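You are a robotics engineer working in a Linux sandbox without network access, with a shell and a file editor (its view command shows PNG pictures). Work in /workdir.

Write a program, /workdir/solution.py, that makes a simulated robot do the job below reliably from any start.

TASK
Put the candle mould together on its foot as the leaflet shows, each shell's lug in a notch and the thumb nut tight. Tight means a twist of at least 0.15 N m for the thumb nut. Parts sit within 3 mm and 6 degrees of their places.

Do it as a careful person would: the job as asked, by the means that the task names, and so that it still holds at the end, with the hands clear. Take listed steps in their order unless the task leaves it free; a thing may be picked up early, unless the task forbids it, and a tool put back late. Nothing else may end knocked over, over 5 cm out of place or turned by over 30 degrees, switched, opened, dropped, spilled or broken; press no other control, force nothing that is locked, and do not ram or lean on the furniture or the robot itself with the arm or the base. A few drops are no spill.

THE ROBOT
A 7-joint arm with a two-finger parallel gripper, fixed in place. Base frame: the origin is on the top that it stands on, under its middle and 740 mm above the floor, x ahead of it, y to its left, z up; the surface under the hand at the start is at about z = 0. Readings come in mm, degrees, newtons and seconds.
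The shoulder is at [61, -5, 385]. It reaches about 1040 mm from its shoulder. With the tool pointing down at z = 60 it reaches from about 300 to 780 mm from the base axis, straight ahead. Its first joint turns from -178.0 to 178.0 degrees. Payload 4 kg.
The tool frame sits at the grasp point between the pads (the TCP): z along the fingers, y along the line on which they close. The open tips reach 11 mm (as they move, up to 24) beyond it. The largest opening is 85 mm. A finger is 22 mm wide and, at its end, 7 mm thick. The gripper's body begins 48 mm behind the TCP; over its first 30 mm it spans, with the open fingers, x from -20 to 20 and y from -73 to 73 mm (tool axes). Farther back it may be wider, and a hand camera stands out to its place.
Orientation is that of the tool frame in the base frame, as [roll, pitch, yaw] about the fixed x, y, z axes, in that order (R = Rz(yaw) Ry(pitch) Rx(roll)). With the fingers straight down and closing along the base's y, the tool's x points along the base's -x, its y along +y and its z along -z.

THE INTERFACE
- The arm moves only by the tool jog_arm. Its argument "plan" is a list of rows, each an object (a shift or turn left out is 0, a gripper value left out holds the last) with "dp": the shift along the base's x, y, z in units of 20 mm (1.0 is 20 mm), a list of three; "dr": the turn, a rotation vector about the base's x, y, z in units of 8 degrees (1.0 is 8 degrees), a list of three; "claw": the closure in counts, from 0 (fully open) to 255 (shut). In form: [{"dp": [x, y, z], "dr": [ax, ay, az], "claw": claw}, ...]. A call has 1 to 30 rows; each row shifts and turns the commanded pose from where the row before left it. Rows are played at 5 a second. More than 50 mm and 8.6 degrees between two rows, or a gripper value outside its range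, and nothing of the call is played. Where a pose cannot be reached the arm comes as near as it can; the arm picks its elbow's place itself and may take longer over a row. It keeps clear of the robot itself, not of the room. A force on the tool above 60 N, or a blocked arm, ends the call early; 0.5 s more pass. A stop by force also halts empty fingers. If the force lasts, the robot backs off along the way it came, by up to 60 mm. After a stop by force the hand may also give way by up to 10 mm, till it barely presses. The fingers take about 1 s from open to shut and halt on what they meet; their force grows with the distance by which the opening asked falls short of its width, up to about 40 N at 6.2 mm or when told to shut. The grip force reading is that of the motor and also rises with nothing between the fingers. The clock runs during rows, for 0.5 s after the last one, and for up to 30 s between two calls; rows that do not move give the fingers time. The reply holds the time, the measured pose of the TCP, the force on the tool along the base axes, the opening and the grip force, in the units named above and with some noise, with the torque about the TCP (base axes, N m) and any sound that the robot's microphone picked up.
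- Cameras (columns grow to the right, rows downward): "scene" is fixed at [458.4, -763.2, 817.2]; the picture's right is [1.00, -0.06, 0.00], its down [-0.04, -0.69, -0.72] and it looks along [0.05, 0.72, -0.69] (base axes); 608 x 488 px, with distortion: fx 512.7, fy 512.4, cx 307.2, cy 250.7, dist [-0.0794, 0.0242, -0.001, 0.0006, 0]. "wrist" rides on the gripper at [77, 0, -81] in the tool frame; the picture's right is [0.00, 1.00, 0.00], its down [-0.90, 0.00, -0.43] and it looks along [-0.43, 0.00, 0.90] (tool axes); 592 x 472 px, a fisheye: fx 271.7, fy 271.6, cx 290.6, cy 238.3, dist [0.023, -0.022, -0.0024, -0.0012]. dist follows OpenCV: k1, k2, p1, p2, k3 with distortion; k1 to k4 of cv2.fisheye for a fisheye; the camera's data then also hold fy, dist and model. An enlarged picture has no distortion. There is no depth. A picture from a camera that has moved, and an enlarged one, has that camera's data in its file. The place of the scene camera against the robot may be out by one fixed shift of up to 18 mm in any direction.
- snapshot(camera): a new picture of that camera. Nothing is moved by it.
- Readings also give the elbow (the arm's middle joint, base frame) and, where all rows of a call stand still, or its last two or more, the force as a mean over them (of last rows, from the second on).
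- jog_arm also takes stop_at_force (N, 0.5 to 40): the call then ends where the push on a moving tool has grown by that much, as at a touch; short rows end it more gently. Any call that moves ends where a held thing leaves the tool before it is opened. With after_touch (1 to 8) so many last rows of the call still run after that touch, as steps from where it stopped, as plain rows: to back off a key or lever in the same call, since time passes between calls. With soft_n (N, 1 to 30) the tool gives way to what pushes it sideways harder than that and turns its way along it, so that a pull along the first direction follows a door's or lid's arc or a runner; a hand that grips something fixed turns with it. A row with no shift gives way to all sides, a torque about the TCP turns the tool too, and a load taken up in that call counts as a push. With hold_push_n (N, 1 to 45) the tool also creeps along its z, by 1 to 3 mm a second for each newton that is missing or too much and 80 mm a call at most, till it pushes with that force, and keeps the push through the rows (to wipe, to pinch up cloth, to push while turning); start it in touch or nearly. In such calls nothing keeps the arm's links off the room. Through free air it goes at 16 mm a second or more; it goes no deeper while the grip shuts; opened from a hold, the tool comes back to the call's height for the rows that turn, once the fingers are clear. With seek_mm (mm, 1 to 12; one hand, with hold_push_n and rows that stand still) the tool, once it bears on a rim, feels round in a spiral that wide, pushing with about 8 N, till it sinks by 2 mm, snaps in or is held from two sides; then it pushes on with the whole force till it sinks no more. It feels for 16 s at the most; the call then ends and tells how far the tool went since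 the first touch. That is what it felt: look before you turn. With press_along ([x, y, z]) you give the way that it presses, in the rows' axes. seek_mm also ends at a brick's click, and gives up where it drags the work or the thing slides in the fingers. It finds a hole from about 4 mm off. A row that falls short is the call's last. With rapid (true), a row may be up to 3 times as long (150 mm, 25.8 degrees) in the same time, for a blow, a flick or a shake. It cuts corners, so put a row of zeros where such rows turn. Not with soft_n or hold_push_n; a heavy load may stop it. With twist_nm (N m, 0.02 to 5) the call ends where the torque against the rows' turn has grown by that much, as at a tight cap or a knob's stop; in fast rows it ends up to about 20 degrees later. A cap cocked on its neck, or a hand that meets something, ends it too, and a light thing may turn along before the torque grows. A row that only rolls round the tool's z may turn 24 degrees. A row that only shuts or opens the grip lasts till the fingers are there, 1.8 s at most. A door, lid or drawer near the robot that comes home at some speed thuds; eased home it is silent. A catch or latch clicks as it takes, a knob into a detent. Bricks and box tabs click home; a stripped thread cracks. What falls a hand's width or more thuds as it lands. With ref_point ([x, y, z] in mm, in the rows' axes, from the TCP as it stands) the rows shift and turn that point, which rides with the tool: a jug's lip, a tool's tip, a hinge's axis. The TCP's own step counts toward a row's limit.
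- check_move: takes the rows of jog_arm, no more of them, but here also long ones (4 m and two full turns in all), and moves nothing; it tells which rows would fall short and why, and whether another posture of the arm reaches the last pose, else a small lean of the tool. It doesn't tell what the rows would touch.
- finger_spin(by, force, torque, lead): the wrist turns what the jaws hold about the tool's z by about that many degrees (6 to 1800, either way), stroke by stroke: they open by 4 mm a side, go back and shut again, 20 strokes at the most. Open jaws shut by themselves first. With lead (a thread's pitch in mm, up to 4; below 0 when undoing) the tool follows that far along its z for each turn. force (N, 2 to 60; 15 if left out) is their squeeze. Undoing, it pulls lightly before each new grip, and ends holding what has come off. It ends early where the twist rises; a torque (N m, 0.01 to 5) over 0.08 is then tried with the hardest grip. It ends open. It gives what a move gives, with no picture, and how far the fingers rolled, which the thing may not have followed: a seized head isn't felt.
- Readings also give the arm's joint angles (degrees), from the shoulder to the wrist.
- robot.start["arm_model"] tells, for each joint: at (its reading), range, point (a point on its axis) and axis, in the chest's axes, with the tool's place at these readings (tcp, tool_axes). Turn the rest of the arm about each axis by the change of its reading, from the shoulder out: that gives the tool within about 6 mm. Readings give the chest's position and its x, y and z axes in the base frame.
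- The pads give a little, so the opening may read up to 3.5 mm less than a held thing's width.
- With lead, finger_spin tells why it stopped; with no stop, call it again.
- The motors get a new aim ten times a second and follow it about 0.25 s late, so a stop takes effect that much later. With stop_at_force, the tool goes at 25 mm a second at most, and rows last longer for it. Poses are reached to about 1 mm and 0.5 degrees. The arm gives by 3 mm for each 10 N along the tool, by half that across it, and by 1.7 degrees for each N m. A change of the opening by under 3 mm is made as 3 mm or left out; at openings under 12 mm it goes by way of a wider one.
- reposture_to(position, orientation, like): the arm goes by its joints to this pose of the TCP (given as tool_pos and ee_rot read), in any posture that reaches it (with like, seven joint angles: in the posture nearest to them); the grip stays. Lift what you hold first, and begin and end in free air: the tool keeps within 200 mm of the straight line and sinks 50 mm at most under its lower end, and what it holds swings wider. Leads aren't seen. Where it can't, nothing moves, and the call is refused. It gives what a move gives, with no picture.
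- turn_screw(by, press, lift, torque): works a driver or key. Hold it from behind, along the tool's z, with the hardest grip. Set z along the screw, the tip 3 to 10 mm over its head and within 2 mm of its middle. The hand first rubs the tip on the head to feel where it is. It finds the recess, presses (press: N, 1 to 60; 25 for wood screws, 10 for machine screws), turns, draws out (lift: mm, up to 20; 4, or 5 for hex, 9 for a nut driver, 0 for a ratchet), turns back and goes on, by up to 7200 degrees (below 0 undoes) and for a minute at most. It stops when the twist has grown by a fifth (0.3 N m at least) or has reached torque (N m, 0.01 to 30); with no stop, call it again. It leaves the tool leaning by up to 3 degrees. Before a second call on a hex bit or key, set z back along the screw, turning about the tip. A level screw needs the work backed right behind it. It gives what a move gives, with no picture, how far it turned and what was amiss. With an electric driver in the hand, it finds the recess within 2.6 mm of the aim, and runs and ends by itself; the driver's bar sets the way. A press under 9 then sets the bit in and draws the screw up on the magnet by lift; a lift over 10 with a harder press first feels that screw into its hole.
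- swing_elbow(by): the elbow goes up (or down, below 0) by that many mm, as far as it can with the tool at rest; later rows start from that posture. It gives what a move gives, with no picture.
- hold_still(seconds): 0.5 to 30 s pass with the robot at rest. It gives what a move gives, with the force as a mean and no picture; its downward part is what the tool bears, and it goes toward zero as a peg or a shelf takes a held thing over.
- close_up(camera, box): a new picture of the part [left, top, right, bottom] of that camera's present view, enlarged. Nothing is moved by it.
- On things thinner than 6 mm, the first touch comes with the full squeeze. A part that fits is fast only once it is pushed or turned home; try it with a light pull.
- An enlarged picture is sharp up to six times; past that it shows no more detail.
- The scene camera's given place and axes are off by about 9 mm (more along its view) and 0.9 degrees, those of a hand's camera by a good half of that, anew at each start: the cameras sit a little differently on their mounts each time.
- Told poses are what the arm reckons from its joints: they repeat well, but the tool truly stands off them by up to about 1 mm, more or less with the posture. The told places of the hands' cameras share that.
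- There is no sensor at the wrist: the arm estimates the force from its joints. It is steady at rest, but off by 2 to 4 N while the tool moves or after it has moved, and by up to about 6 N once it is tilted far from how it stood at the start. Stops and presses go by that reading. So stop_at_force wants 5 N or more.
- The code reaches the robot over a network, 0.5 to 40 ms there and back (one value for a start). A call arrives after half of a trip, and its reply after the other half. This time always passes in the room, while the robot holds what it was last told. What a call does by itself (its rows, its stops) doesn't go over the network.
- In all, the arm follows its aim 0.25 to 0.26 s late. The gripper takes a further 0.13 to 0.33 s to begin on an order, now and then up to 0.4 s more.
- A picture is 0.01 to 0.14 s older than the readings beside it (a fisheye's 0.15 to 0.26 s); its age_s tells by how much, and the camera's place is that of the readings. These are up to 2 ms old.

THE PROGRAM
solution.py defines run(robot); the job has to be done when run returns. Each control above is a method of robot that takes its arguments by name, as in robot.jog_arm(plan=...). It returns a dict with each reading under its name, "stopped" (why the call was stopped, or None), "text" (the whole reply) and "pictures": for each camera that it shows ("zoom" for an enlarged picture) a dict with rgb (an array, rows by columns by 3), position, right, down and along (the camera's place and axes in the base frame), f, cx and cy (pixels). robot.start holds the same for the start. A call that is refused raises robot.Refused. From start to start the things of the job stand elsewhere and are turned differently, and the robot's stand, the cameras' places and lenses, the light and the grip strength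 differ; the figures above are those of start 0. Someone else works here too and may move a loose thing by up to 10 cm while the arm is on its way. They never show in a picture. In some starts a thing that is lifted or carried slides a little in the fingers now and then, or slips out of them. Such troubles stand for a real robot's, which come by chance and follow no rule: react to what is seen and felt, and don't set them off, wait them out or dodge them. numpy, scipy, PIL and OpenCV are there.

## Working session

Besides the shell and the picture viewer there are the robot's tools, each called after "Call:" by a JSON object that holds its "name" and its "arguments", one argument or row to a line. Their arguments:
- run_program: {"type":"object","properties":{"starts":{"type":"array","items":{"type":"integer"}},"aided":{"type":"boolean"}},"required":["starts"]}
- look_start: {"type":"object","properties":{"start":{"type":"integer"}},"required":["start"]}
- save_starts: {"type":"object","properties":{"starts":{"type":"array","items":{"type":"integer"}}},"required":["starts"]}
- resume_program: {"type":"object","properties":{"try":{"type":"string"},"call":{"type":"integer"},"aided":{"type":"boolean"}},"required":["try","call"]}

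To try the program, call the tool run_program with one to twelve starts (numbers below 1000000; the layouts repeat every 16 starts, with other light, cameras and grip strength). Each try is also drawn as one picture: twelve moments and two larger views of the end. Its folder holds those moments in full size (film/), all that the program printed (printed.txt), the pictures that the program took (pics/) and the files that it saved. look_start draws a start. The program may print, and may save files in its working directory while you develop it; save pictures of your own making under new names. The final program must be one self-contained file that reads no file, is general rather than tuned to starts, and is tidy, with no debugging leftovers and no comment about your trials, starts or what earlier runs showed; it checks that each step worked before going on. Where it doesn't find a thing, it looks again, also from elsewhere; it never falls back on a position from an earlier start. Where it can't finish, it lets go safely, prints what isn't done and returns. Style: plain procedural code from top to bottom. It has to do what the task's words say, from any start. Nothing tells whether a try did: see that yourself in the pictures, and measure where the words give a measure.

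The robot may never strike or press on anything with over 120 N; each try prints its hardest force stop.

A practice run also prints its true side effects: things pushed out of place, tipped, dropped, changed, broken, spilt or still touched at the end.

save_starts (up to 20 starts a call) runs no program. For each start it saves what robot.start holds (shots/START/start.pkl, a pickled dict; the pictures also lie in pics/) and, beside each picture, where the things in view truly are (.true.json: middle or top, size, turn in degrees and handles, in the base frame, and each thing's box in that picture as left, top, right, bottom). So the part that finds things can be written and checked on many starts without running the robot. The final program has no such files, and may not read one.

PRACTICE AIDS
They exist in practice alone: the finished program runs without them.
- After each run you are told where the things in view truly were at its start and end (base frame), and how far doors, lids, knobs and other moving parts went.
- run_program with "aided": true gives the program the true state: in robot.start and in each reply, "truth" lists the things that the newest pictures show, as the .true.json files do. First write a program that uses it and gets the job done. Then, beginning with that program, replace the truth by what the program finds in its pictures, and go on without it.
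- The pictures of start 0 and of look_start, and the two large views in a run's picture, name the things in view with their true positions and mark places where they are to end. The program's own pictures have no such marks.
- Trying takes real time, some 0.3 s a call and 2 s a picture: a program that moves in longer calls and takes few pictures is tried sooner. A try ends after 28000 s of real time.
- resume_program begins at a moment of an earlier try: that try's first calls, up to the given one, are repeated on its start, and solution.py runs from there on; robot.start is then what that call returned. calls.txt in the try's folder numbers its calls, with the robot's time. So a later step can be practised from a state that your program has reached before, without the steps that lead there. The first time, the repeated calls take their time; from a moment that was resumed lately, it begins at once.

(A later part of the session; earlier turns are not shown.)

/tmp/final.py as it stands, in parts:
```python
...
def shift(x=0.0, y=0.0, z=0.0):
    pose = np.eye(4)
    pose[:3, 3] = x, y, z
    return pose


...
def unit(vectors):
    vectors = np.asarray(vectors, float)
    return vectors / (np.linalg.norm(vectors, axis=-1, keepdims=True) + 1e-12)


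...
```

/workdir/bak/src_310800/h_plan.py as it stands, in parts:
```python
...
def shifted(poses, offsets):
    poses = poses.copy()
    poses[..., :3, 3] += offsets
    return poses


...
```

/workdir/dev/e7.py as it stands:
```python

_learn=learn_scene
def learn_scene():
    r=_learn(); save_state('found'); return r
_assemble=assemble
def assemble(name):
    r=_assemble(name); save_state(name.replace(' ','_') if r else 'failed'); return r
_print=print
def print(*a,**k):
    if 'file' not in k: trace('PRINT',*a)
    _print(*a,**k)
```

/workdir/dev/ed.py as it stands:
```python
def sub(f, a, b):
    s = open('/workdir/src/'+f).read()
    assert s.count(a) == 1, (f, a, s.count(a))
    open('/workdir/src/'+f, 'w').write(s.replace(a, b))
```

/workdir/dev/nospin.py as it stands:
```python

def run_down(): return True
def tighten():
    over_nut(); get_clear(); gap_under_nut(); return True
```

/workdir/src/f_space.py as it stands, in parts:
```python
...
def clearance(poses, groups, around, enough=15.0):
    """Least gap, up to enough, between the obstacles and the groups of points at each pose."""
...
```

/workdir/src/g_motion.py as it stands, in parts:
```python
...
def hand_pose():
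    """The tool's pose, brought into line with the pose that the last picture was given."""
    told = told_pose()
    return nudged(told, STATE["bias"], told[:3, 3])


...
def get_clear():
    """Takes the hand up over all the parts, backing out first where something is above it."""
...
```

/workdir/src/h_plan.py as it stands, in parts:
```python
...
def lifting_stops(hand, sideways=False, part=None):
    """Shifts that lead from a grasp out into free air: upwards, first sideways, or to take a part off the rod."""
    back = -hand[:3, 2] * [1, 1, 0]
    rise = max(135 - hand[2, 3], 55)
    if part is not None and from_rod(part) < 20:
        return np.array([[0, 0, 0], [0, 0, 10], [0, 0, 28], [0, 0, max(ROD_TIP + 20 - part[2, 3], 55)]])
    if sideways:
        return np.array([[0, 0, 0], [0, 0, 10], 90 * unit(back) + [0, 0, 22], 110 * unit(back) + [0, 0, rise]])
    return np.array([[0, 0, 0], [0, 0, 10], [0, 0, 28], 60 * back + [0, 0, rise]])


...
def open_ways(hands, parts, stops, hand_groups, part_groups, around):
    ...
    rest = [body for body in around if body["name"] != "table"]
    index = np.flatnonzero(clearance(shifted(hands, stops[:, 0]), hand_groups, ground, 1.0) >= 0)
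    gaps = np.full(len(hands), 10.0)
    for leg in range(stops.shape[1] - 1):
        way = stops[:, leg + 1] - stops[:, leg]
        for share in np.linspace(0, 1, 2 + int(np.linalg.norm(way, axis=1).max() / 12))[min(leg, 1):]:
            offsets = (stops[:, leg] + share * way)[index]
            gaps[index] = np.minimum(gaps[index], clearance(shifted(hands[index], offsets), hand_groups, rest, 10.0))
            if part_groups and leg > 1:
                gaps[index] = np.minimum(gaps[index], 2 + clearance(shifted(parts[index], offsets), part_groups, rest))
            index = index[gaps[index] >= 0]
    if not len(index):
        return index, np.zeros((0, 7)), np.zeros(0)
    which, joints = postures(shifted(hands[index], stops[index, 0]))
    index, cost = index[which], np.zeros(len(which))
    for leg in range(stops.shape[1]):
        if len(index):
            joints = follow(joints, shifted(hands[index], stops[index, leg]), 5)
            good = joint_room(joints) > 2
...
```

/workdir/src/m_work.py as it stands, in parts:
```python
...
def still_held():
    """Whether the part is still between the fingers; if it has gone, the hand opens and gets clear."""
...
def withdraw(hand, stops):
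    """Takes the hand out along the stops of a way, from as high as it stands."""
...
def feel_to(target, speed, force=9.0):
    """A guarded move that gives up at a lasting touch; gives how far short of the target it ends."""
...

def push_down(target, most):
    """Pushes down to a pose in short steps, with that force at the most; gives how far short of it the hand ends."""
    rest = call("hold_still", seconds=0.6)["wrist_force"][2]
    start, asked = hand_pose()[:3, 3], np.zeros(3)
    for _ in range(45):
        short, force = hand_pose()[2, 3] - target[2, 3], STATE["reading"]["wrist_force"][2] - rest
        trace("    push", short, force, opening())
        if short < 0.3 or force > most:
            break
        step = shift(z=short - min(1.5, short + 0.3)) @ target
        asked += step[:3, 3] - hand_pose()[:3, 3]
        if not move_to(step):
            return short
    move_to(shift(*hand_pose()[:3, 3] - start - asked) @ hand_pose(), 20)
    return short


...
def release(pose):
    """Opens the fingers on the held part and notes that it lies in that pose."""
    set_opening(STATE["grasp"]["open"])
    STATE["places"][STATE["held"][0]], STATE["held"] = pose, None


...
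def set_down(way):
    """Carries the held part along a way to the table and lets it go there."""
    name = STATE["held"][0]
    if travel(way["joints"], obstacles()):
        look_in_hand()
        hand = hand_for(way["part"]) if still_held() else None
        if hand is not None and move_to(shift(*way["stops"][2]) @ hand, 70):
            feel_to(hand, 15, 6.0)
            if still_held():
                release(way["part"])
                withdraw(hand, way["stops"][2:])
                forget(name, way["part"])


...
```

View /workdir/pics/v1.png

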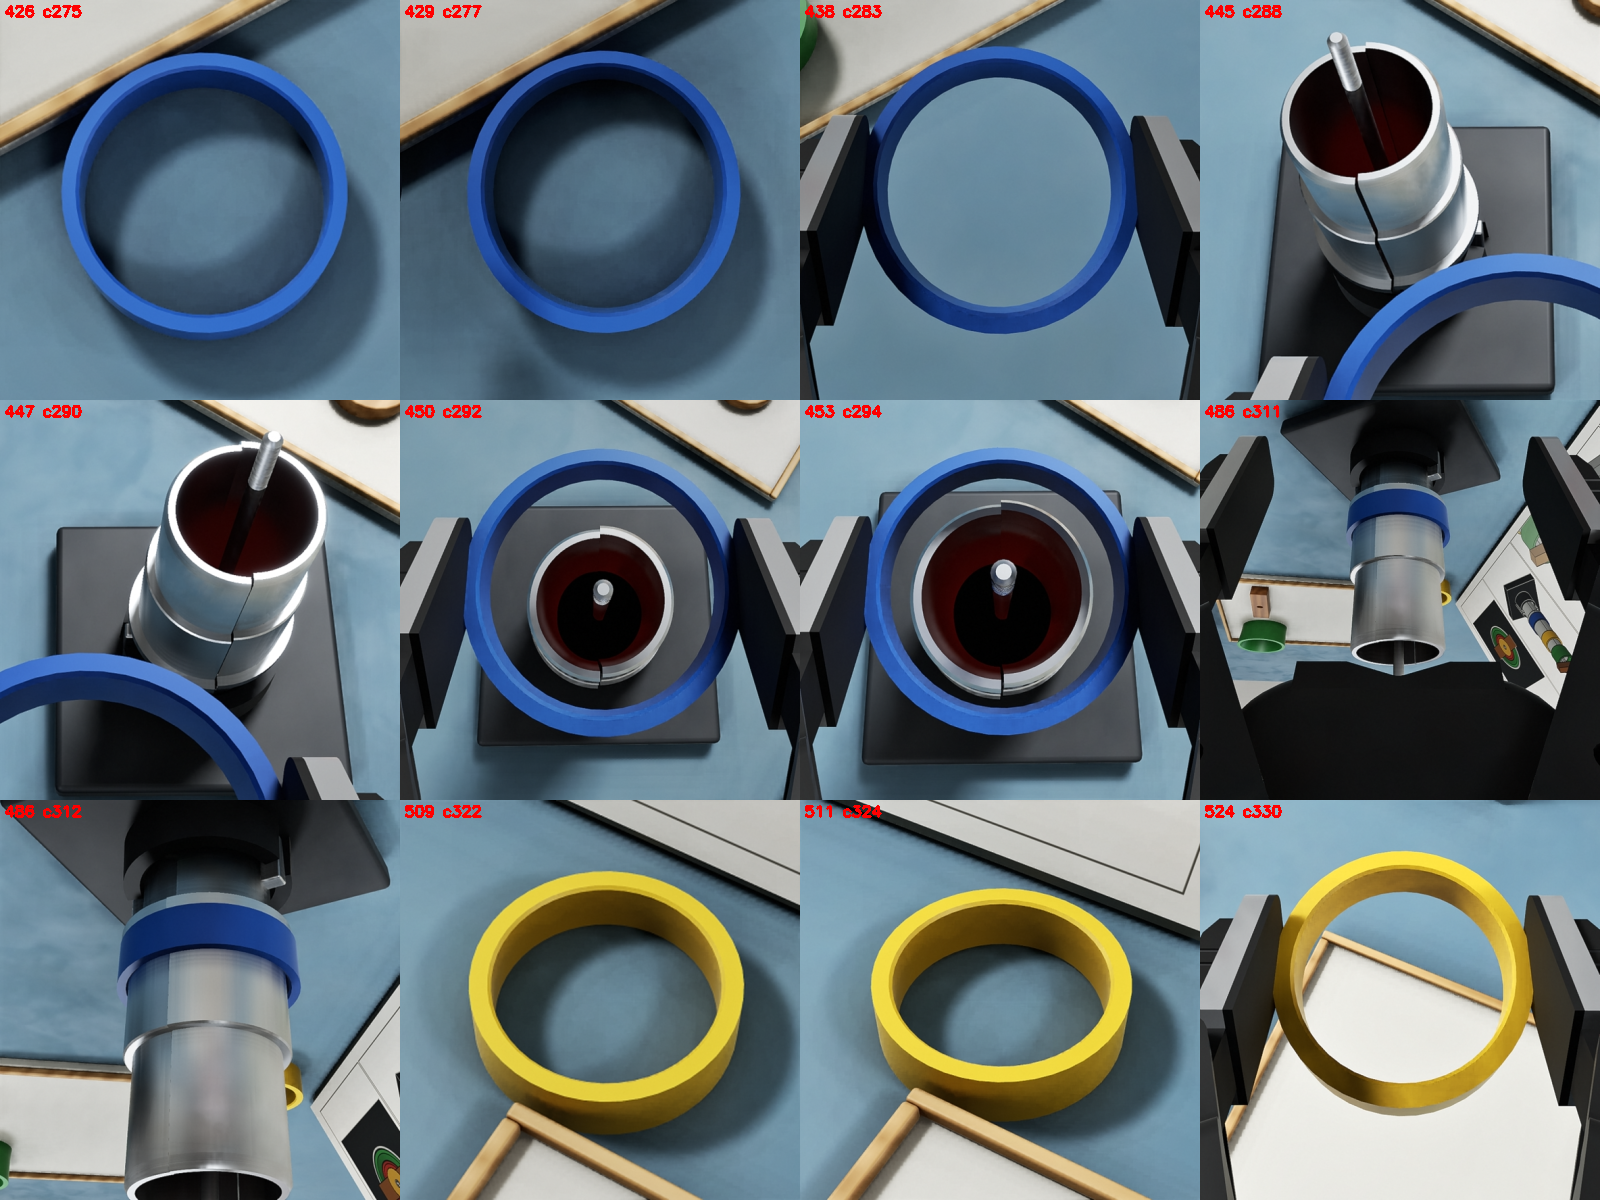

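```bash
cd /workdir && cat dev/ed.py; grep -n 'stops"\]\[2:\]\|stops\[2:\]\|stops"\]\[2\]\|stops\[2\]' src/*.py; cat dev/p3.py; grep -n "plan" dev/hooks.py
```

```text
def sub(f, a, b):
    s = open('/workdir/src/'+f).read()
    assert s.count(a) == 1, (f, a, s.count(a))
    open('/workdir/src/'+f, 'w').write(s.replace(a, b))
src/m_work.py:128:    if there and move_to(shift(*way["stops"][2]) @ hand, 25) and feel_to(hand, 20) < 3:
src/m_work.py:137:    withdraw(hand, way["stops"][2:])
src/m_work.py:169:        if hand is not None and move_to(shift(*way["stops"][2]) @ hand, 70):
src/m_work.py:173:                withdraw(hand, way["stops"][2:])
src/m_work.py:197:        if travel(joints, obstacles()) and move_to(shift(*stops[2]) @ hand, 50):
src/m_work.py:203:            withdraw(moved @ hand, stops[2:])
src/m_work.py:221:        if move_to(shift(*stops[2]) @ hand, 50) and feel_to(hand, 20) < 3:
src/m_work.py:230:        withdraw(hand, stops[2:])
src/m_work.py:251:    move_to(hand_for(shift(*way["stops"][2]) @ seat), 80)
src/m_work.py:421:            withdraw(hand_pose(), plan["pick"]["stops"][2:])
exec(open('/workdir/dev/load.py').read())
import glob
for s in map(int,sys.argv[1:]):
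    fake(s%16); d=sorted(glob.glob('/workdir/runs/*_start%d/state_found.pkl'%s))
    STATE.update(pickle.load(open(d[-1],'rb'))); STATE['barred']=[]; out=[]; t0=time.time()
    for n in PARTS:
        if n not in STATE['places']: out.append('MISSING'); STATE['places'][n]=seat_poses(n)[0]; STATE['fitted'].append(n); continue
        if n=='first shell': order_shells()
        for k in range(5):
            m,p=plan_for(n); STATE['cramped']=False
            if p:
                a,b=p['pick']['joints'],p['drop']['joints']; P=forward(np.linspace(a,b,30))[0][:,:3,3]
                e=ndimage.map_coordinates(STATE['inland'],cell_of(P).T[::-1],order=1)
                out.append('%s%s t%d c%.0f e%d/%d L%d'%(m[:3],'' if p['rest'] is None else '*',p['grasp']['tilt'],p['cost'],e.min(),min(e[0],e[-1]),np.linalg.norm(np.diff(P,axis=0),axis=1).sum()))
                STATE['reading']=dict(STATE['reading'],**{'joint angles':b.tolist()})
                assert nearest_ways([p['drop']]*5)
            else: out.append(n[:3]+' NONE')
            STATE['places'][m]=p['drop']['part'] if p else seat_poses(n)[0]
            if not p or p['rest'] is None: break
        STATE['fitted'].append(n)
    print(s,' | '.join(out),'%.0fs'%(time.time()-t0),flush=True)
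```

```bash
cd /workdir && python3 dev/p3.py 192 193 194 195 196 197 198 199 200 201 > /tmp/p3_before.txt 2>&1; python3 - <<'E'
exec(open('dev/ed.py').read())
sub('h_plan.py','[[0, 0, 0], [0, 0, 10], 90 * unit(back) + [0, 0, 22],','[[0, 0, 0], [0, 0, 14], 90 * unit(back) + [0, 0, 24],')
sub('h_plan.py','''            if part_groups and leg > 1:
                gaps[index] = np.minimum(gaps[index], 2 + clearance(shifted(parts[index], offsets), part_groups, rest))
''','''            away = (np.linalg.norm(offsets[:, :2], axis=1) > 10) | (leg > 1)
            if part_groups and away.any():
                moved = shifted(parts[index[away]], offsets[away])
                gaps[index[away]] = np.minimum(gaps[index[away]], 2 + clearance(moved, part_groups, rest))
''')
sub('m_work.py','''def push_down(''','''def feel_in(hand, stops, speed, force=9.0):
    """A guarded move back along the stops of a way to its start; gives how far short of that it ends."""
    if not stops[2, :2].any() or feel_to(shift(*stops[1]) @ hand, speed, force) < 3:
        feel_to(hand, speed, force)
    return float(np.linalg.norm(hand_pose()[:3, 3] - hand[:3, 3]))


def push_down(''')
sub('m_work.py','''@ hand, 25) and feel_to(hand, 20) < 3:
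        place''','''@ hand, 25) and feel_in(hand, way["stops"], 20) < 3:
        place''')
sub('m_work.py','''    withdraw(hand, way["stops"][2:])
    get_clear()''','''    withdraw(hand, way["stops"][1:])
    get_clear()''')
sub('m_work.py','''            feel_to(hand, 15, 6.0)
            if still_held():
                release(way["part"])
                withdraw(hand, way["stops"][2:])''','''            feel_in(hand, way["stops"], 15, 6.0)
            if still_held():
                release(way["part"])
                withdraw(hand, way["stops"][1:])''')
sub('m_work.py','withdraw(hand_pose(), plan["pick"]["stops"][2:])','withdraw(hand_pose(), plan["pick"]["stops"][1:])')
E
./build.sh dev/e7.py dev/nospin.py; sed -i "s/out.append('%s%s t%d c%.0f e%d\/%d L%d'%(m\[:3\],/out.append('%s%s%s t%d c%.0f e%d\/%d L%d'%(m[:3],'~' if p['pick']['stops'][2,:2].any() else '',/" dev/p3.py; python3 dev/p3.py 192 193 194 195 196 197 198 199 200 201 > /tmp/p3_after.txt 2>&1; paste -d'\n' /tmp/p3_before.txt /tmp/p3_after.txt
```

```text
2450 solution.py
192 plu t45 c9 e244/244 L171 | fir t-35 c7 e304/304 L324 | sec t0 c5 e241/262 L480 | blu t45 c8 e260/264 L524 | yel t30 c5 e288/325 L353 | col t30 c5 e293/329 L485 | wic t0 c7 e349/349 L259 | thu t0 c5 e268/269 L369 11s
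192 plu t45 c9 e244/244 L171 | fir t-35 c7 e304/304 L324 | sec t0 c5 e241/262 L480 | blu t45 c8 e260/264 L524 | yel t30 c5 e288/325 L353 | col t30 c5 e293/329 L485 | wic t0 c7 e349/349 L259 | thu t0 c5 e268/269 L369 12s
193 plu t45 c8 e302/302 L224 | fir t-15 c6 e279/280 L484 | sec t-15 c5 e336/336 L259 | blu t45 c8 e278/282 L324 | yel t30 c6 e292/293 L212 | col t30 c6 e290/290 L354 | wic t30 c8 e192/192 L526 | thu t0 c7 e276/281 L302 14s
193 plu t45 c8 e302/302 L224 | fir t-15 c6 e279/280 L484 | sec t-15 c5 e336/336 L259 | blu t45 c8 e278/282 L324 | yel t30 c6 e292/293 L212 | col t30 c6 e290/290 L354 | wic t30 c8 e192/192 L526 | thu t0 c7 e276/281 L302 15s
194 plu t45 c9 e335/335 L321 | fir t30 c5 e370/371 L137 | sec t30 c6 e276/276 L330 | blu t45 c8 e178/178 L548 | yel t45 c5 e297/302 L238 | col t-25 c8 e307/308 L387 | wic t-25 c9 e196/196 L544 | thu* t15 c3 e194/194 L124 | thu t0 c7 e181/181 L401 14s
194 plu t45 c9 e335/335 L321 | fir t30 c5 e370/371 L137 | sec t30 c6 e276/276 L330 | blu t45 c8 e178/178 L548 | yel t45 c5 e297/302 L238 | col t-25 c8 e307/308 L387 | wic t-25 c9 e196/196 L544 | thu* t15 c3 e194/194 L124 | thu t0 c7 e181/181 L401 17s
195 plu t45 c7 e238/238 L284 | fir t15 c3 e241/247 L253 | sec t0 c7 e254/254 L295 | blu t45 c8 e244/255 L403 | yel t30 c7 e260/264 L299 | col t30 c6 e201/201 L550 | wic t64 c11 e316/316 L229 | thu* t15 c7 e149/149 L292 | thu t0 c6 e136/136 L558 17s
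195 plu t45 c7 e238/238 L284 | fir t15 c3 e241/247 L253 | sec t0 c7 e254/254 L295 | blu t45 c8 e244/255 L403 | yel t30 c7 e260/264 L299 | col t30 c6 e201/201 L550 | wic t64 c11 e316/316 L229 | thu* t15 c7 e149/149 L292 | thu t0 c6 e136/136 L558 18s
196 plu t45 c7 e290/290 L229 | fir t15 c5 e250/250 L315 | sec t0 c3 e244/244 L301 | blu t45 c10 e276/284 L361 | yel t30 c6 e205/217 L537 | col t15 c7 e217/217 L544 | wic t15 c7 e219/219 L619 | thu t0 c3 e271/271 L243 16s
196 plu t45 c7 e290/290 L229 | fir t15 c5 e250/250 L315 | sec t0 c3 e244/244 L301 | blu t45 c10 e276/284 L361 | yel t30 c6 e205/217 L537 | col t15 c7 e217/217 L544 | wic t15 c7 e219/219 L619 | thu t0 c3 e271/271 L243 14s
197 plu t45 c8 e293/293 L265 | fir t30 c4 e341/341 L239 | sec t-25 c8 e274/274 L368 | blu t45 c9 e274/279 L357 | yel t58 c8 e275/275 L139 | col t58 c6 e180/180 L442 | wic t-35 c10 e303/314 L427 | thu t0 c16 e323/323 L263 18s
197 plu t45 c8 e293/293 L265 | fir t30 c4 e341/341 L239 | sec t-25 c8 e274/274 L368 | blu t45 c9 e274/279 L357 | yel t58 c8 e275/275 L139 | col t58 c6 e180/180 L442 | wic t-35 c10 e303/314 L427 | thu t0 c16 e323/323 L263 15s
198 plu t45 c8 e351/351 L135 | fir t15 c7 e253/253 L329 | sec t45 c8 e196/295 L577 | blu t58 c7 e172/172 L425 | yel t45 c6 e282/282 L251 | col t45 c6 e281/281 L397 | wic t45 c7 e303/303 L265 | thu* t30 c6 e218/218 L215 | thu t0 c9 e181/181 L323 20s
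198 plu t45 c8 e351/351 L135 | fir t15 c7 e253/253 L329 | sec t45 c8 e196/295 L577 | blu t58 c7 e172/172 L425 | yel t45 c6 e282/282 L251 | col t45 c6 e281/281 L397 | wic t45 c7 e303/303 L265 | thu* t30 c6 e218/218 L215 | thu t0 c9 e181/181 L323 21s
199 plu t45 c11 e282/282 L242 | fir t-35 c8 e284/284 L247 | sec t-15 c4 e304/315 L294 | blu t45 c10 e188/188 L545 | yel t58 c15 e235/237 L306 | col t45 c7 e234/243 L508 | wic t45 c13 e243/243 L325 | thu t0 c14 e216/216 L342 15s
199 plu t45 c11 e282/282 L242 | fir t-35 c8 e284/284 L247 | sec t-15 c4 e304/315 L294 | blu t45 c10 e188/188 L545 | yel~ t58 c15 e235/237 L306 | col t45 c7 e234/243 L508 | wic t45 c13 e243/243 L325 | thu t0 c14 e216/216 L342 13s
200 plu t45 c8 e277/279 L178 | fir t0 c4 e326/326 L196 | sec* t25 c8 e145/145 L389 | sec t0 c5 e170/170 L288 | blu t45 c8 e270/270 L350 | yel t30 c5 e306/306 L253 | col t30 c5 e255/255 L454 | wic t30 c8 e273/273 L317 | thu* t30 c3 e143/143 L320 | thu t0 c5 e181/181 L204 12s
200 plu t45 c8 e277/279 L178 | fir t0 c4 e326/326 L196 | sec* t25 c8 e145/145 L389 | sec t0 c5 e170/170 L288 | blu t45 c8 e270/270 L350 | yel t30 c5 e306/306 L253 | col t30 c5 e255/255 L454 | wic t30 c8 e273/273 L317 | thu* t30 c3 e143/143 L320 | thu t0 c5 e181/181 L204 13s
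201 plu t45 c8 e311/322 L299 | fir t45 c5 e259/259 L169 | sec t15 c6 e294/294 L310 | blu t45 c9 e281/281 L175 | yel t30 c7 e255/269 L376 | col t45 c6 e281/281 L403 | wic t30 c8 e206/206 L445 | thu* t30 c7 e102/173 L817 | thu t0 c6 e141/141 L404 15s
201 plu t45 c8 e311/322 L299 | fir t45 c5 e259/259 L169 | sec t15 c6 e294/294 L310 | blu t45 c9 e281/281 L175 | yel t30 c7 e255/269 L376 | col t45 c6 e281/281 L403 | wic t30 c8 e206/206 L445 | thu* t30 c7 e102/173 L817 | thu t0 c6 e141/141 L404 16s
```

Call:
{"name": "run_program", "arguments": {
  "starts": [199,202,203,204,205,206,207,208,209,210,211,212]
}}

```text
start 199: the program ran to its end; ended at 982 s after 608 calls; force stops 0; side effects: none; picture: runs/037_start199/film.png
truly, at the start (base frame, mm): mould foot middle [280.0, 188.0, 81.0], turned 35.0 degrees; seal plug middle [359.0, 411.0, 14.0], turned -17.0 degrees; mould shell middle [254.0, 402.0, 60.0], turned 74.0 degrees; mould shell middle [90.0, 270.0, 55.0], turned 177.0 degrees; wide blue band middle [254.0, -297.0, 7.0], turned -88.0 degrees; narrow yellow band middle [355.0, -58.0, 7.0], turned -77.0 degrees; pouring collar middle [175.0, -210.0, 16.0], turned -90.0 degrees; wick bar middle [175.0, -110.0, 10.0], turned -90.0 degrees; thumb nut middle [161.0, 487.0, 13.0], turned -135.0 degrees; candle mould leaflet middle [495.0, 120.0, 133.0], turned -90.0 degrees
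truly, at the end (base frame, mm): mould foot middle [280.0, 188.0, 81.0], turned 35.0 degrees; mould shell middle [292.0, 197.0, 72.0], turned 37.0 degrees; mould shell middle [268.0, 179.0, 72.0], turned -143.0 degrees; wide blue band middle [280.0, 188.0, 63.0], turned -22.0 degrees; narrow yellow band middle [281.0, 188.0, 99.0], turned 19.0 degrees; pouring collar middle [280.0, 187.0, 131.0], turned -69.0 degrees; wick bar middle [280.0, 187.0, 146.0], turned -144.0 degrees; thumb nut middle [280.0, 188.0, 162.0], turned -175.0 degrees; candle mould leaflet middle [495.0, 120.0, 133.0], turned -90.0 degrees; shell tray middle [225.0, 400.0, 7.0], turned -90.0 degrees; mould parts tray middle [225.0, -160.0, 5.0], turned -90.0 degrees
The first shell has left the fingers.
The mould is together and its nut is tight.

start 202: the program ran to its end; ended at 1245 s after 744 calls; force stops 0; side effects: none; picture: runs/037_start202/film.png
truly, at the start (base frame, mm): mould foot middle [324.0, -77.0, 81.0], turned -167.0 degrees; seal plug middle [580.0, 132.0, 19.0], turned -69.0 degrees; mould shell middle [554.0, -17.0, 55.0], turned -40.0 degrees; mould shell middle [502.0, 28.0, 55.0], turned -20.0 degrees; wide blue band middle [21.0, -388.0, 7.0], turned 143.0 degrees; narrow yellow band middle [187.0, -272.0, 12.0], turned -135.0 degrees; pouring collar middle [105.0, -449.0, 11.0], turned 20.0 degrees; wick bar middle [-25.0, -337.0, 5.0], turned 46.0 degrees; thumb nut middle [512.0, 182.0, 13.0], turned -2.0 degrees; shell tray middle [556.0, 149.0, 7.0], turned -136.0 degrees; pink daisy t-shirt middle [713.0, 295.0, 32.0], its own corners (two of the hem, then the upper outer ends) [[661.0, 236.0, 1.0], [705.0, 293.0, 1.0], [818.0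, 260.0, 1.0], [620.0, 311.0, 1.0]], the middle of its top edge [788.0, 339.0, 5.0], 21% lying open
truly, at the end (base frame, mm): mould foot middle [324.0, -77.0, 81.0], turned -167.0 degrees; seal plug middle [324.0, -78.0, 28.0], turned -131.0 degrees; mould shell middle [347.0, 218.0, 55.0], turned -5.0 degrees; mould shell middle [318.0, 221.0, 55.0], turned 175.0 degrees; wide blue band middle [21.0, -388.0, 7.0], turned 143.0 degrees; narrow yellow band middle [187.0, -272.0, 12.0], turned -135.0 degrees; pouring collar middle [105.0, -449.0, 11.0], turned 20.0 degrees; wick bar middle [-25.0, -337.0, 5.0], turned 46.0 degrees; thumb nut middle [511.0, 182.0, 13.0], turned -2.0 degrees; shell tray middle [556.0, 149.0, 7.0], turned -136.0 degrees; pink daisy t-shirt middle [713.0, 295.0, 32.0], its own corners (two of the hem, then the upper outer ends) [[661.0, 236.0, 1.0], [705.0, 293.0, 1.0], [818.0, 260.0, 1.0], [620.0, 311.0, 1.0]], the middle of its top edge [788.0, 339.0, 5.0], 21% lying open
The second shell is not where it was seen.
The second shell is not where it was seen.
The second shell is not where it was seen.
Not done: the second shell is not fitted.
Not done: the blue band is not fitted.
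Not done: the yellow band is not fitted.
Not done: the collar is not fitted.
Not done: the wick bar is not fitted.
Not done: the thumb nut is not fitted.
Not done: the thumb nut is not known to be tight.

start 203: the program ran to its end; ended at 811 s after 506 calls; force stops 0; side effects: none; picture: runs/037_start203/film.png
truly, at the start (base frame, mm): mould foot middle [312.0, -44.0, 81.0], turned -31.0 degrees; seal plug middle [385.0, 133.0, 14.0], turned -168.0 degrees; mould shell middle [534.0, 318.0, 60.0], turned 7.0 degrees; mould shell middle [714.0, 86.0, 13.0], turned 118.0 degrees; wide blue band middle [117.0, -272.0, 12.0], turned -135.0 degrees; narrow yellow band middle [187.0, -202.0, 12.0], turned -135.0 degrees; pouring collar middle [10.0, -307.0, 11.0], turned -24.0 degrees; wick bar middle [117.0, -131.0, 10.0], turned -135.0 degrees; thumb nut middle [495.0, 184.0, 13.0], turned 152.0 degrees; candle mould leaflet middle [499.0, -215.0, 133.0], turned -133.0 degrees; shell tray middle [538.0, 226.0, 7.0], turned -133.0 degrees
truly, at the end (base frame, mm): mould foot middle [312.0, -44.0, 81.0], turned -31.0 degrees; mould shell middle [325.0, -51.0, 72.0], turned -31.0 degrees; mould shell middle [300.0, -36.0, 72.0], turned 149.0 degrees; wide blue band middle [313.0, -43.0, 63.0], turned -60.0 degrees; narrow yellow band middle [313.0, -44.0, 99.0], turned -166.0 degrees; pouring collar middle [312.0, -44.0, 131.0], turned 20.0 degrees; wick bar middle [312.0, -43.0, 146.0], turned -31.0 degrees; thumb nut middle [312.0, -44.0, 162.0], turned 122.0 degrees; candle mould leaflet middle [499.0, -215.0, 133.0], turned -133.0 degrees; mould parts tray middle [117.0, -202.0, 5.0], turned -135.0 degrees
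The mould is together and its nut is tight.

start 204: the program ran to its end; ended at 1130 s after 676 calls; force stops 0; side effects: none; picture: runs/037_start204/film.png
truly, at the start (base frame, mm): mould foot middle [388.0, -42.0, 81.0], turned 48.0 degrees; seal plug middle [621.0, 69.0, 14.0], turned -71.0 degrees; mould shell middle [394.0, 115.0, 55.0], turned 17.0 degrees; mould shell middle [558.0, -14.0, 55.0], turned 79.0 degrees; wide blue band middle [255.0, -322.0, 7.0], turned -100.0 degrees; narrow yellow band middle [223.0, -237.0, 12.0], turned -135.0 degrees; pouring collar middle [19.0, -315.0, 11.0], turned 45.0 degrees; wick bar middle [152.0, -166.0, 10.0], turned -135.0 degrees; thumb nut middle [449.0, 75.0, 8.0], turned -32.0 degrees; candle mould leaflet middle [556.0, -235.0, 133.0], turned -135.0 degrees; shell tray middle [532.0, 215.0, 7.0], turned -128.0 degrees
truly, at the end (base frame, mm): mould foot middle [388.0, -42.0, 81.0], turned 48.0 degrees; mould shell middle [398.0, -31.0, 72.0], turned 48.0 degrees; mould shell middle [378.0, -53.0, 72.0], turned -132.0 degrees; wide blue band middle [388.0, -41.0, 63.0], turned -100.0 degrees; narrow yellow band middle [389.0, -42.0, 99.0], turned -132.0 degrees; pouring collar middle [388.0, -42.0, 131.0], turned 108.0 degrees; wick bar middle [388.0, -42.0, 146.0], turned -132.0 degrees; thumb nut middle [388.0, -42.0, 162.0], turned -56.0 degrees; candle mould leaflet middle [560.0, -239.0, 133.0], turned -135.0 degrees; mould parts tray middle [152.0, -237.0, 5.0], turned -135.0 degrees
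The second shell has left the fingers.
The second shell has left the fingers.
The second shell has left the fingers.
The collar has left the fingers.
The mould is together and its nut is tight.

start 205: the program ran to its end; ended at 800 s after 504 calls; force stops 0; side effects: none; picture: runs/037_start205/film.png
truly, at the start (base frame, mm): mould foot middle [365.0, -89.0, 81.0], turned 162.0 degrees; seal plug middle [519.0, 192.0, 19.0], turned -146.0 degrees; mould shell middle [497.0, -42.0, 55.0], turned 93.0 degrees; mould shell middle [613.0, 65.0, 55.0], turned 136.0 degrees; wide blue band middle [54.0, -416.0, 7.0], turned 39.0 degrees; narrow yellow band middle [296.0, -257.0, 7.0], turned -38.0 degrees; pouring collar middle [117.0, -343.0, 16.0], turned -63.0 degrees; wick bar middle [117.0, -202.0, 10.0], turned -135.0 degrees; thumb nut middle [428.0, 10.0, 8.0], turned 172.0 degrees; candle mould leaflet middle [509.0, -271.0, 133.0], turned -134.0 degrees; shell tray middle [515.0, 135.0, 7.0], turned -125.0 degrees
truly, at the end (base frame, mm): mould foot middle [365.0, -89.0, 81.0], turned 162.0 degrees; mould shell middle [379.0, -94.0, 72.0], turned -17.0 degrees; mould shell middle [350.0, -85.0, 72.0], turned 163.0 degrees; wide blue band middle [365.0, -89.0, 63.0], turned 97.0 degrees; narrow yellow band middle [365.0, -90.0, 99.0], turned 4.0 degrees; pouring collar middle [365.0, -89.0, 131.0], turned -80.0 degrees; wick bar middle [365.0, -90.0, 146.0], turned -18.0 degrees; thumb nut middle [365.0, -89.0, 162.0], turned 114.0 degrees; shell tray middle [515.0, 135.0, 7.0], turned -125.0 degrees; candle mould leaflet middle [509.0, -271.0, 133.0], turned -134.0 degrees
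The second shell has left the fingers.
The mould is together and its nut is tight.

start 206: the program ran to its end; ended at 706 s after 465 calls; force stops 0; side effects: none; picture: runs/037_start206/film.png
truly, at the start (base frame, mm): mould foot middle [334.0, -38.0, 81.0], turned 127.0 degrees; seal plug middle [482.0, 134.0, 19.0], turned 98.0 degrees; mould shell middle [709.0, 201.0, 55.0], turned 34.0 degrees; mould shell middle [358.0, 143.0, 55.0], turned 148.0 degrees; wide blue band middle [121.0, -321.0, 12.0], turned 135.0 degrees; narrow yellow band middle [336.0, -214.0, 7.0], turned -87.0 degrees; pouring collar middle [68.0, -254.0, 16.0], turned -129.0 degrees; wick bar middle [225.0, -349.0, 5.0], turned -168.0 degrees; thumb nut middle [588.0, 86.0, 13.0], turned 178.0 degrees; shell tray middle [549.0, 130.0, 7.0], turned -142.0 degrees; pink daisy t-shirt middle [749.0, 331.0, 32.0], its own corners (two of the hem, then the upper outer ends) [[696.0, 271.0, 1.0], [741.0, 328.0, 1.0], [853.0, 296.0, 1.0], [656.0, 346.0, 1.0]], the middle of its top edge [824.0, 374.0, 5.0], 21% lying open
truly, at the end (base frame, mm): mould foot middle [334.0, -38.0, 81.0], turned 127.0 degrees; mould shell middle [343.0, -51.0, 72.0], turned -53.0 degrees; mould shell middle [325.0, -27.0, 72.0], turned 127.0 degrees; wide blue band middle [334.0, -38.0, 63.0], turned -155.0 degrees; narrow yellow band middle [334.0, -38.0, 99.0], turned -94.0 degrees; pouring collar middle [334.0, -38.0, 131.0], turned -166.0 degrees; wick bar middle [335.0, -38.0, 146.0], turned 127.0 degrees; thumb nut middle [334.0, -38.0, 162.0], turned 112.0 degrees; shell tray middle [549.0, 130.0, 7.0], turned -142.0 degrees; candle mould leaflet middle [560.0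, -223.0, 133.0], turned -134.0 degrees
The mould is together and its nut is tight.

start 207: the program ran to its end; ended at 1229 s after 728 calls; force stops 0; side effects: none; picture: runs/037_start207/film.png
truly, at the start (base frame, mm): mould foot middle [441.0, -114.0, 81.0], turned 34.0 degrees; seal plug middle [148.0, 174.0, 19.0], turned -21.0 degrees; mould shell middle [363.0, 110.0, 55.0], turned 58.0 degrees; mould shell middle [256.0, 165.0, 60.0], turned -88.0 degrees; wide blue band middle [697.0, -237.0, 12.0], turned -45.0 degrees; narrow yellow band middle [740.0, -164.0, 7.0], turned 139.0 degrees; pouring collar middle [735.0, -339.0, 11.0], turned -13.0 degrees; wick bar middle [555.0, -237.0, 10.0], turned -45.0 degrees; thumb nut middle [259.0, 310.0, 8.0], turned -118.0 degrees; mould parts tray middle [626.0, -237.0, 5.0], turned -45.0 degrees; candle mould leaflet middle [564.0, 187.0, 133.0], turned -38.0 degrees
truly, at the end (base frame, mm): mould foot middle [441.0, -114.0, 81.0], turned 34.0 degrees; mould shell middle [453.0, -106.0, 72.0], turned 34.0 degrees; mould shell middle [428.0, -122.0, 72.0], turned -146.0 degrees; wide blue band middle [440.0, -114.0, 63.0], turned -8.0 degrees; narrow yellow band middle [441.0, -114.0, 99.0], turned -172.0 degrees; pouring collar middle [441.0, -114.0, 131.0], turned 50.0 degrees; wick bar middle [441.0, -113.0, 146.0], turned 34.0 degrees; thumb nut middle [441.0, -114.0, 162.0], turned 21.0 degrees; mould parts tray middle [626.0, -237.0, 5.0], turned -45.0 degrees; candle mould leaflet middle [564.0, 187.0, 133.0], turned -38.0 degrees
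The collar is not where it was seen.
The wick bar has left the fingers.
The thumb nut has left the fingers.
The mould is together and its nut is tight.

start 208: the program ran to its end; ended at 831 s after 530 calls; force stops 0; side effects: none; picture: runs/037_start208/film.png
truly, at the start (base frame, mm): mould foot middle [378.0, 9.0, 81.0], turned 61.0 degrees; seal plug middle [368.0, 202.0, 14.0], turned -144.0 degrees; mould shell middle [229.0, 328.0, 55.0], turned 169.0 degrees; mould shell middle [169.0, 101.0, 60.0], turned -162.0 degrees; wide blue band middle [759.0, -311.0, 7.0], turned -65.0 degrees; narrow yellow band middle [626.0, -166.0, 12.0], turned -45.0 degrees; pouring collar middle [626.0, -307.0, 16.0], turned -45.0 degrees; wick bar middle [555.0, -237.0, 10.0], turned -45.0 degrees; thumb nut middle [324.0, 247.0, 8.0], turned 138.0 degrees; mould parts tray middle [626.0, -237.0, 5.0], turned -45.0 degrees; candle mould leaflet middle [638.0, 137.0, 133.0], turned -46.0 degrees
truly, at the end (base frame, mm): mould foot middle [381.0, -72.0, 81.0], turned 62.0 degrees; mould shell middle [388.0, -59.0, 72.0], turned 62.0 degrees; mould shell middle [374.0, -86.0, 72.0], turned -118.0 degrees; wide blue band middle [382.0, -72.0, 63.0], turned -132.0 degrees; narrow yellow band middle [381.0, -72.0, 99.0], turned -12.0 degrees; pouring collar middle [380.0, -73.0, 131.0], turned 19.0 degrees; wick bar middle [380.0, -72.0, 146.0], turned 62.0 degrees; thumb nut middle [381.0, -72.0, 162.0], turned 6.0 degrees; mould parts tray middle [626.0, -237.0, 5.0], turned -45.0 degrees; candle mould leaflet middle [638.0, 137.0, 133.0], turned -46.0 degrees
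The mould is together and its nut is tight.

start 209: the program ran to its end; ended at 732 s after 478 calls; force stops 0; side effects: none; picture: runs/037_start209/film.png
truly, at the start (base frame, mm): mould foot middle [350.0, -71.0, 81.0], turned 124.0 degrees; seal plug middle [478.0, 171.0, 19.0], turned -79.0 degrees; mould shell middle [407.0, 105.0, 60.0], turned 28.0 degrees; mould shell middle [703.0, 175.0, 55.0], turned 35.0 degrees; wide blue band middle [152.0, -308.0, 12.0], turned -135.0 degrees; narrow yellow band middle [223.0, -237.0, 12.0], turned -135.0 degrees; pouring collar middle [81.0, -237.0, 16.0], turned -135.0 degrees; wick bar middle [69.0, -363.0, 5.0], turned -161.0 degrees; thumb nut middle [623.0, 61.0, 8.0], turned 178.0 degrees; candle mould leaflet middle [551.0, -224.0, 133.0], turned -134.0 degrees; shell tray middle [489.0, 134.0, 7.0], turned -129.0 degrees
truly, at the end (base frame, mm): mould foot middle [350.0, -71.0, 81.0], turned 124.0 degrees; mould shell middle [358.0, -83.0, 72.0], turned -56.0 degrees; mould shell middle [341.0, -58.0, 72.0], turned 123.0 degrees; wide blue band middle [350.0, -72.0, 63.0], turned -56.0 degrees; narrow yellow band middle [350.0, -71.0, 99.0], turned -176.0 degrees; pouring collar middle [349.0, -71.0, 131.0], turned -131.0 degrees; wick bar middle [350.0, -72.0, 146.0], turned -56.0 degrees; thumb nut middle [350.0, -71.0, 162.0], turned 151.0 degrees; shell tray middle [489.0, 133.0, 7.0], turned -129.0 degrees; candle mould leaflet middle [551.0, -224.0, 133.0], turned -134.0 degrees; mould parts tray middle [152.0, -237.0, 5.0], turned -135.0 degrees
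The mould is together and its nut is tight.

start 210: the program ran to its end; ended at 835 s after 529 calls; force stops 0; side effects: none; picture: runs/037_start210/film.png
truly, at the start (base frame, mm): mould foot middle [327.0, 29.0, 81.0], turned 133.0 degrees; seal plug middle [585.0, 232.0, 19.0], turned -95.0 degrees; mould shell middle [457.0, 52.0, 55.0], turned -41.0 degrees; mould shell middle [697.0, 210.0, 55.0], turned 59.0 degrees; wide blue band middle [57.0, -351.0, 7.0], turned -42.0 degrees; narrow yellow band middle [318.0, -216.0, 7.0], turned 101.0 degrees; pouring collar middle [163.0, -322.0, 16.0], turned -91.0 degrees; wick bar middle [-2.0, -292.0, 5.0], turned 24.0 degrees; thumb nut middle [578.0, 317.0, 8.0], turned 120.0 degrees; shell tray middle [548.0, 159.0, 7.0], turned -135.0 degrees; candle mould leaflet middle [615.0, -163.0, 133.0], turned -134.0 degrees; pink daisy t-shirt middle [749.0, 331.0, 32.0], its own corners (two of the hem, then the upper outer ends) [[696.0, 271.0, 1.0], [741.0, 328.0, 1.0], [853.0, 296.0, 1.0], [656.0, 346.0, 1.0]], the middle of its top edge [824.0, 374.0, 5.0], 21% lying open
truly, at the end (base frame, mm): mould foot middle [327.0, 29.0, 81.0], turned 133.0 degrees; mould shell middle [337.0, 17.0, 72.0], turned -49.0 degrees; mould shell middle [318.0, 40.0, 72.0], turned 131.0 degrees; wide blue band middle [328.0, 28.0, 63.0], turned 50.0 degrees; narrow yellow band middle [327.0, 29.0, 99.0], turned 69.0 degrees; pouring collar middle [328.0, 28.0, 131.0], turned -77.0 degrees; wick bar middle [327.0, 29.0, 146.0], turned 134.0 degrees; thumb nut middle [327.0, 29.0, 162.0], turned 58.0 degrees; candle mould leaflet middle [615.0, -163.0, 133.0], turned -134.0 degrees; shell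 tray middle [548.0, 159.0, 7.0], turned -135.0 degrees
The blue band has left the fingers.
The mould is together and its nut is tight.

start 211: the program ran to its end; ended at 1055 s after 606 calls; force stops 0; side effects: none; picture: runs/037_start211/film.png
truly, at the start (base frame, mm): mould foot middle [322.0, 211.0, 81.0], turned 153.0 degrees; seal plug middle [230.0, 407.0, 19.0], turned 167.0 degrees; mould shell middle [143.0, 323.0, 55.0], turned -35.0 degrees; mould shell middle [403.0, 469.0, 55.0], turned 128.0 degrees; wide blue band middle [322.0, -159.0, 12.0], turned -92.0 degrees; narrow yellow band middle [326.0, -59.0, 12.0], turned -92.0 degrees; pouring collar middle [226.0, -247.0, 11.0], turned -164.0 degrees; wick bar middle [226.0, -55.0, 10.0], turned -92.0 degrees; thumb nut middle [345.0, 550.0, 9.0], turned -100.0 degrees; shell tray middle [289.0, 433.0, 7.0], turned -88.0 degrees; pink daisy t-shirt middle [296.0, 713.0, 32.0], its own corners (two of the hem, then the upper outer ends) [[301.0, 634.0, 1.0], [292.0, 706.0, 1.0], [394.0, 762.0, 1.0], [219.0, 658.0, 1.0]], the middle of its top edge [318.0, 797.0, 5.0], 21% lying open
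truly, at the end (base frame, mm): mould foot middle [322.0, 212.0, 81.0], turned 153.0 degrees; mould shell middle [336.0, 205.0, 72.0], turned -26.0 degrees; mould shell middle [309.0, 218.0, 72.0], turned 154.0 degrees; wide blue band middle [323.0, 212.0, 63.0], turned -31.0 degrees; narrow yellow band middle [323.0, 212.0, 99.0], turned -76.0 degrees; pouring collar middle [322.0, 212.0, 131.0], turned -97.0 degrees; wick bar middle [322.0, 211.0, 146.0], turned -27.0 degrees; thumb nut middle [322.0, 212.0, 162.0], turned -120.0 degrees; candle mould leaflet middle [536.0, 136.0, 133.0], turned -90.0 degrees; shell tray middle [289.0, 433.0, 7.0], turned -88.0 degrees
The yellow band is not where it was seen.
The mould is together and its nut is tight.

start 212: the program ran to its end; ended at 800 s after 516 calls; force stops 0; side effects: none; picture: runs/037_start212/film.png
truly, at the start (base frame, mm): mould foot middle [413.0, 5.0, 81.0], turned -53.0 degrees; seal plug middle [521.0, 215.0, 19.0], turned 175.0 degrees; mould shell middle [623.0, 225.0, 60.0], turned -39.0 degrees; mould shell middle [580.0, 280.0, 60.0], turned 110.0 degrees; wide blue band middle [162.0, -258.0, 12.0], turned -147.0 degrees; narrow yellow band middle [159.0, -416.0, 7.0], turned 1.0 degrees; pouring collar middle [27.0, -311.0, 11.0], turned 178.0 degrees; wick bar middle [86.0, -357.0, 5.0], turned 44.0 degrees; thumb nut middle [646.0, 75.0, 8.0], turned -148.0 degrees; candle mould leaflet middle [474.0, -279.0, 133.0], turned -143.0 degrees; shell tray middle [564.0, 190.0, 7.0], turned -132.0 degrees; mould parts tray middle [176.0, -189.0, 5.0], turned -147.0 degrees
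truly, at the end (base frame, mm): mould foot middle [413.0, 5.0, 81.0], turned -53.0 degrees; mould shell middle [422.0, -7.0, 72.0], turned -53.0 degrees; mould shell middle [404.0, 17.0, 72.0], turned 127.0 degrees; wide blue band middle [413.0, 5.0, 63.0], turned -154.0 degrees; narrow yellow band middle [413.0, 4.0, 99.0], turned 93.0 degrees; pouring collar middle [413.0, 5.0, 131.0], turned 166.0 degrees; wick bar middle [413.0, 4.0, 146.0], turned 126.0 degrees; thumb nut middle [413.0, 5.0, 162.0], turned -156.0 degrees; candle mould leaflet middle [474.0, -279.0, 133.0], turned -143.0 degrees; shell tray middle [564.0, 190.0, 7.0], turned -132.0 degrees
The collar is not where it was seen.
The mould is together and its nut is tight.
```

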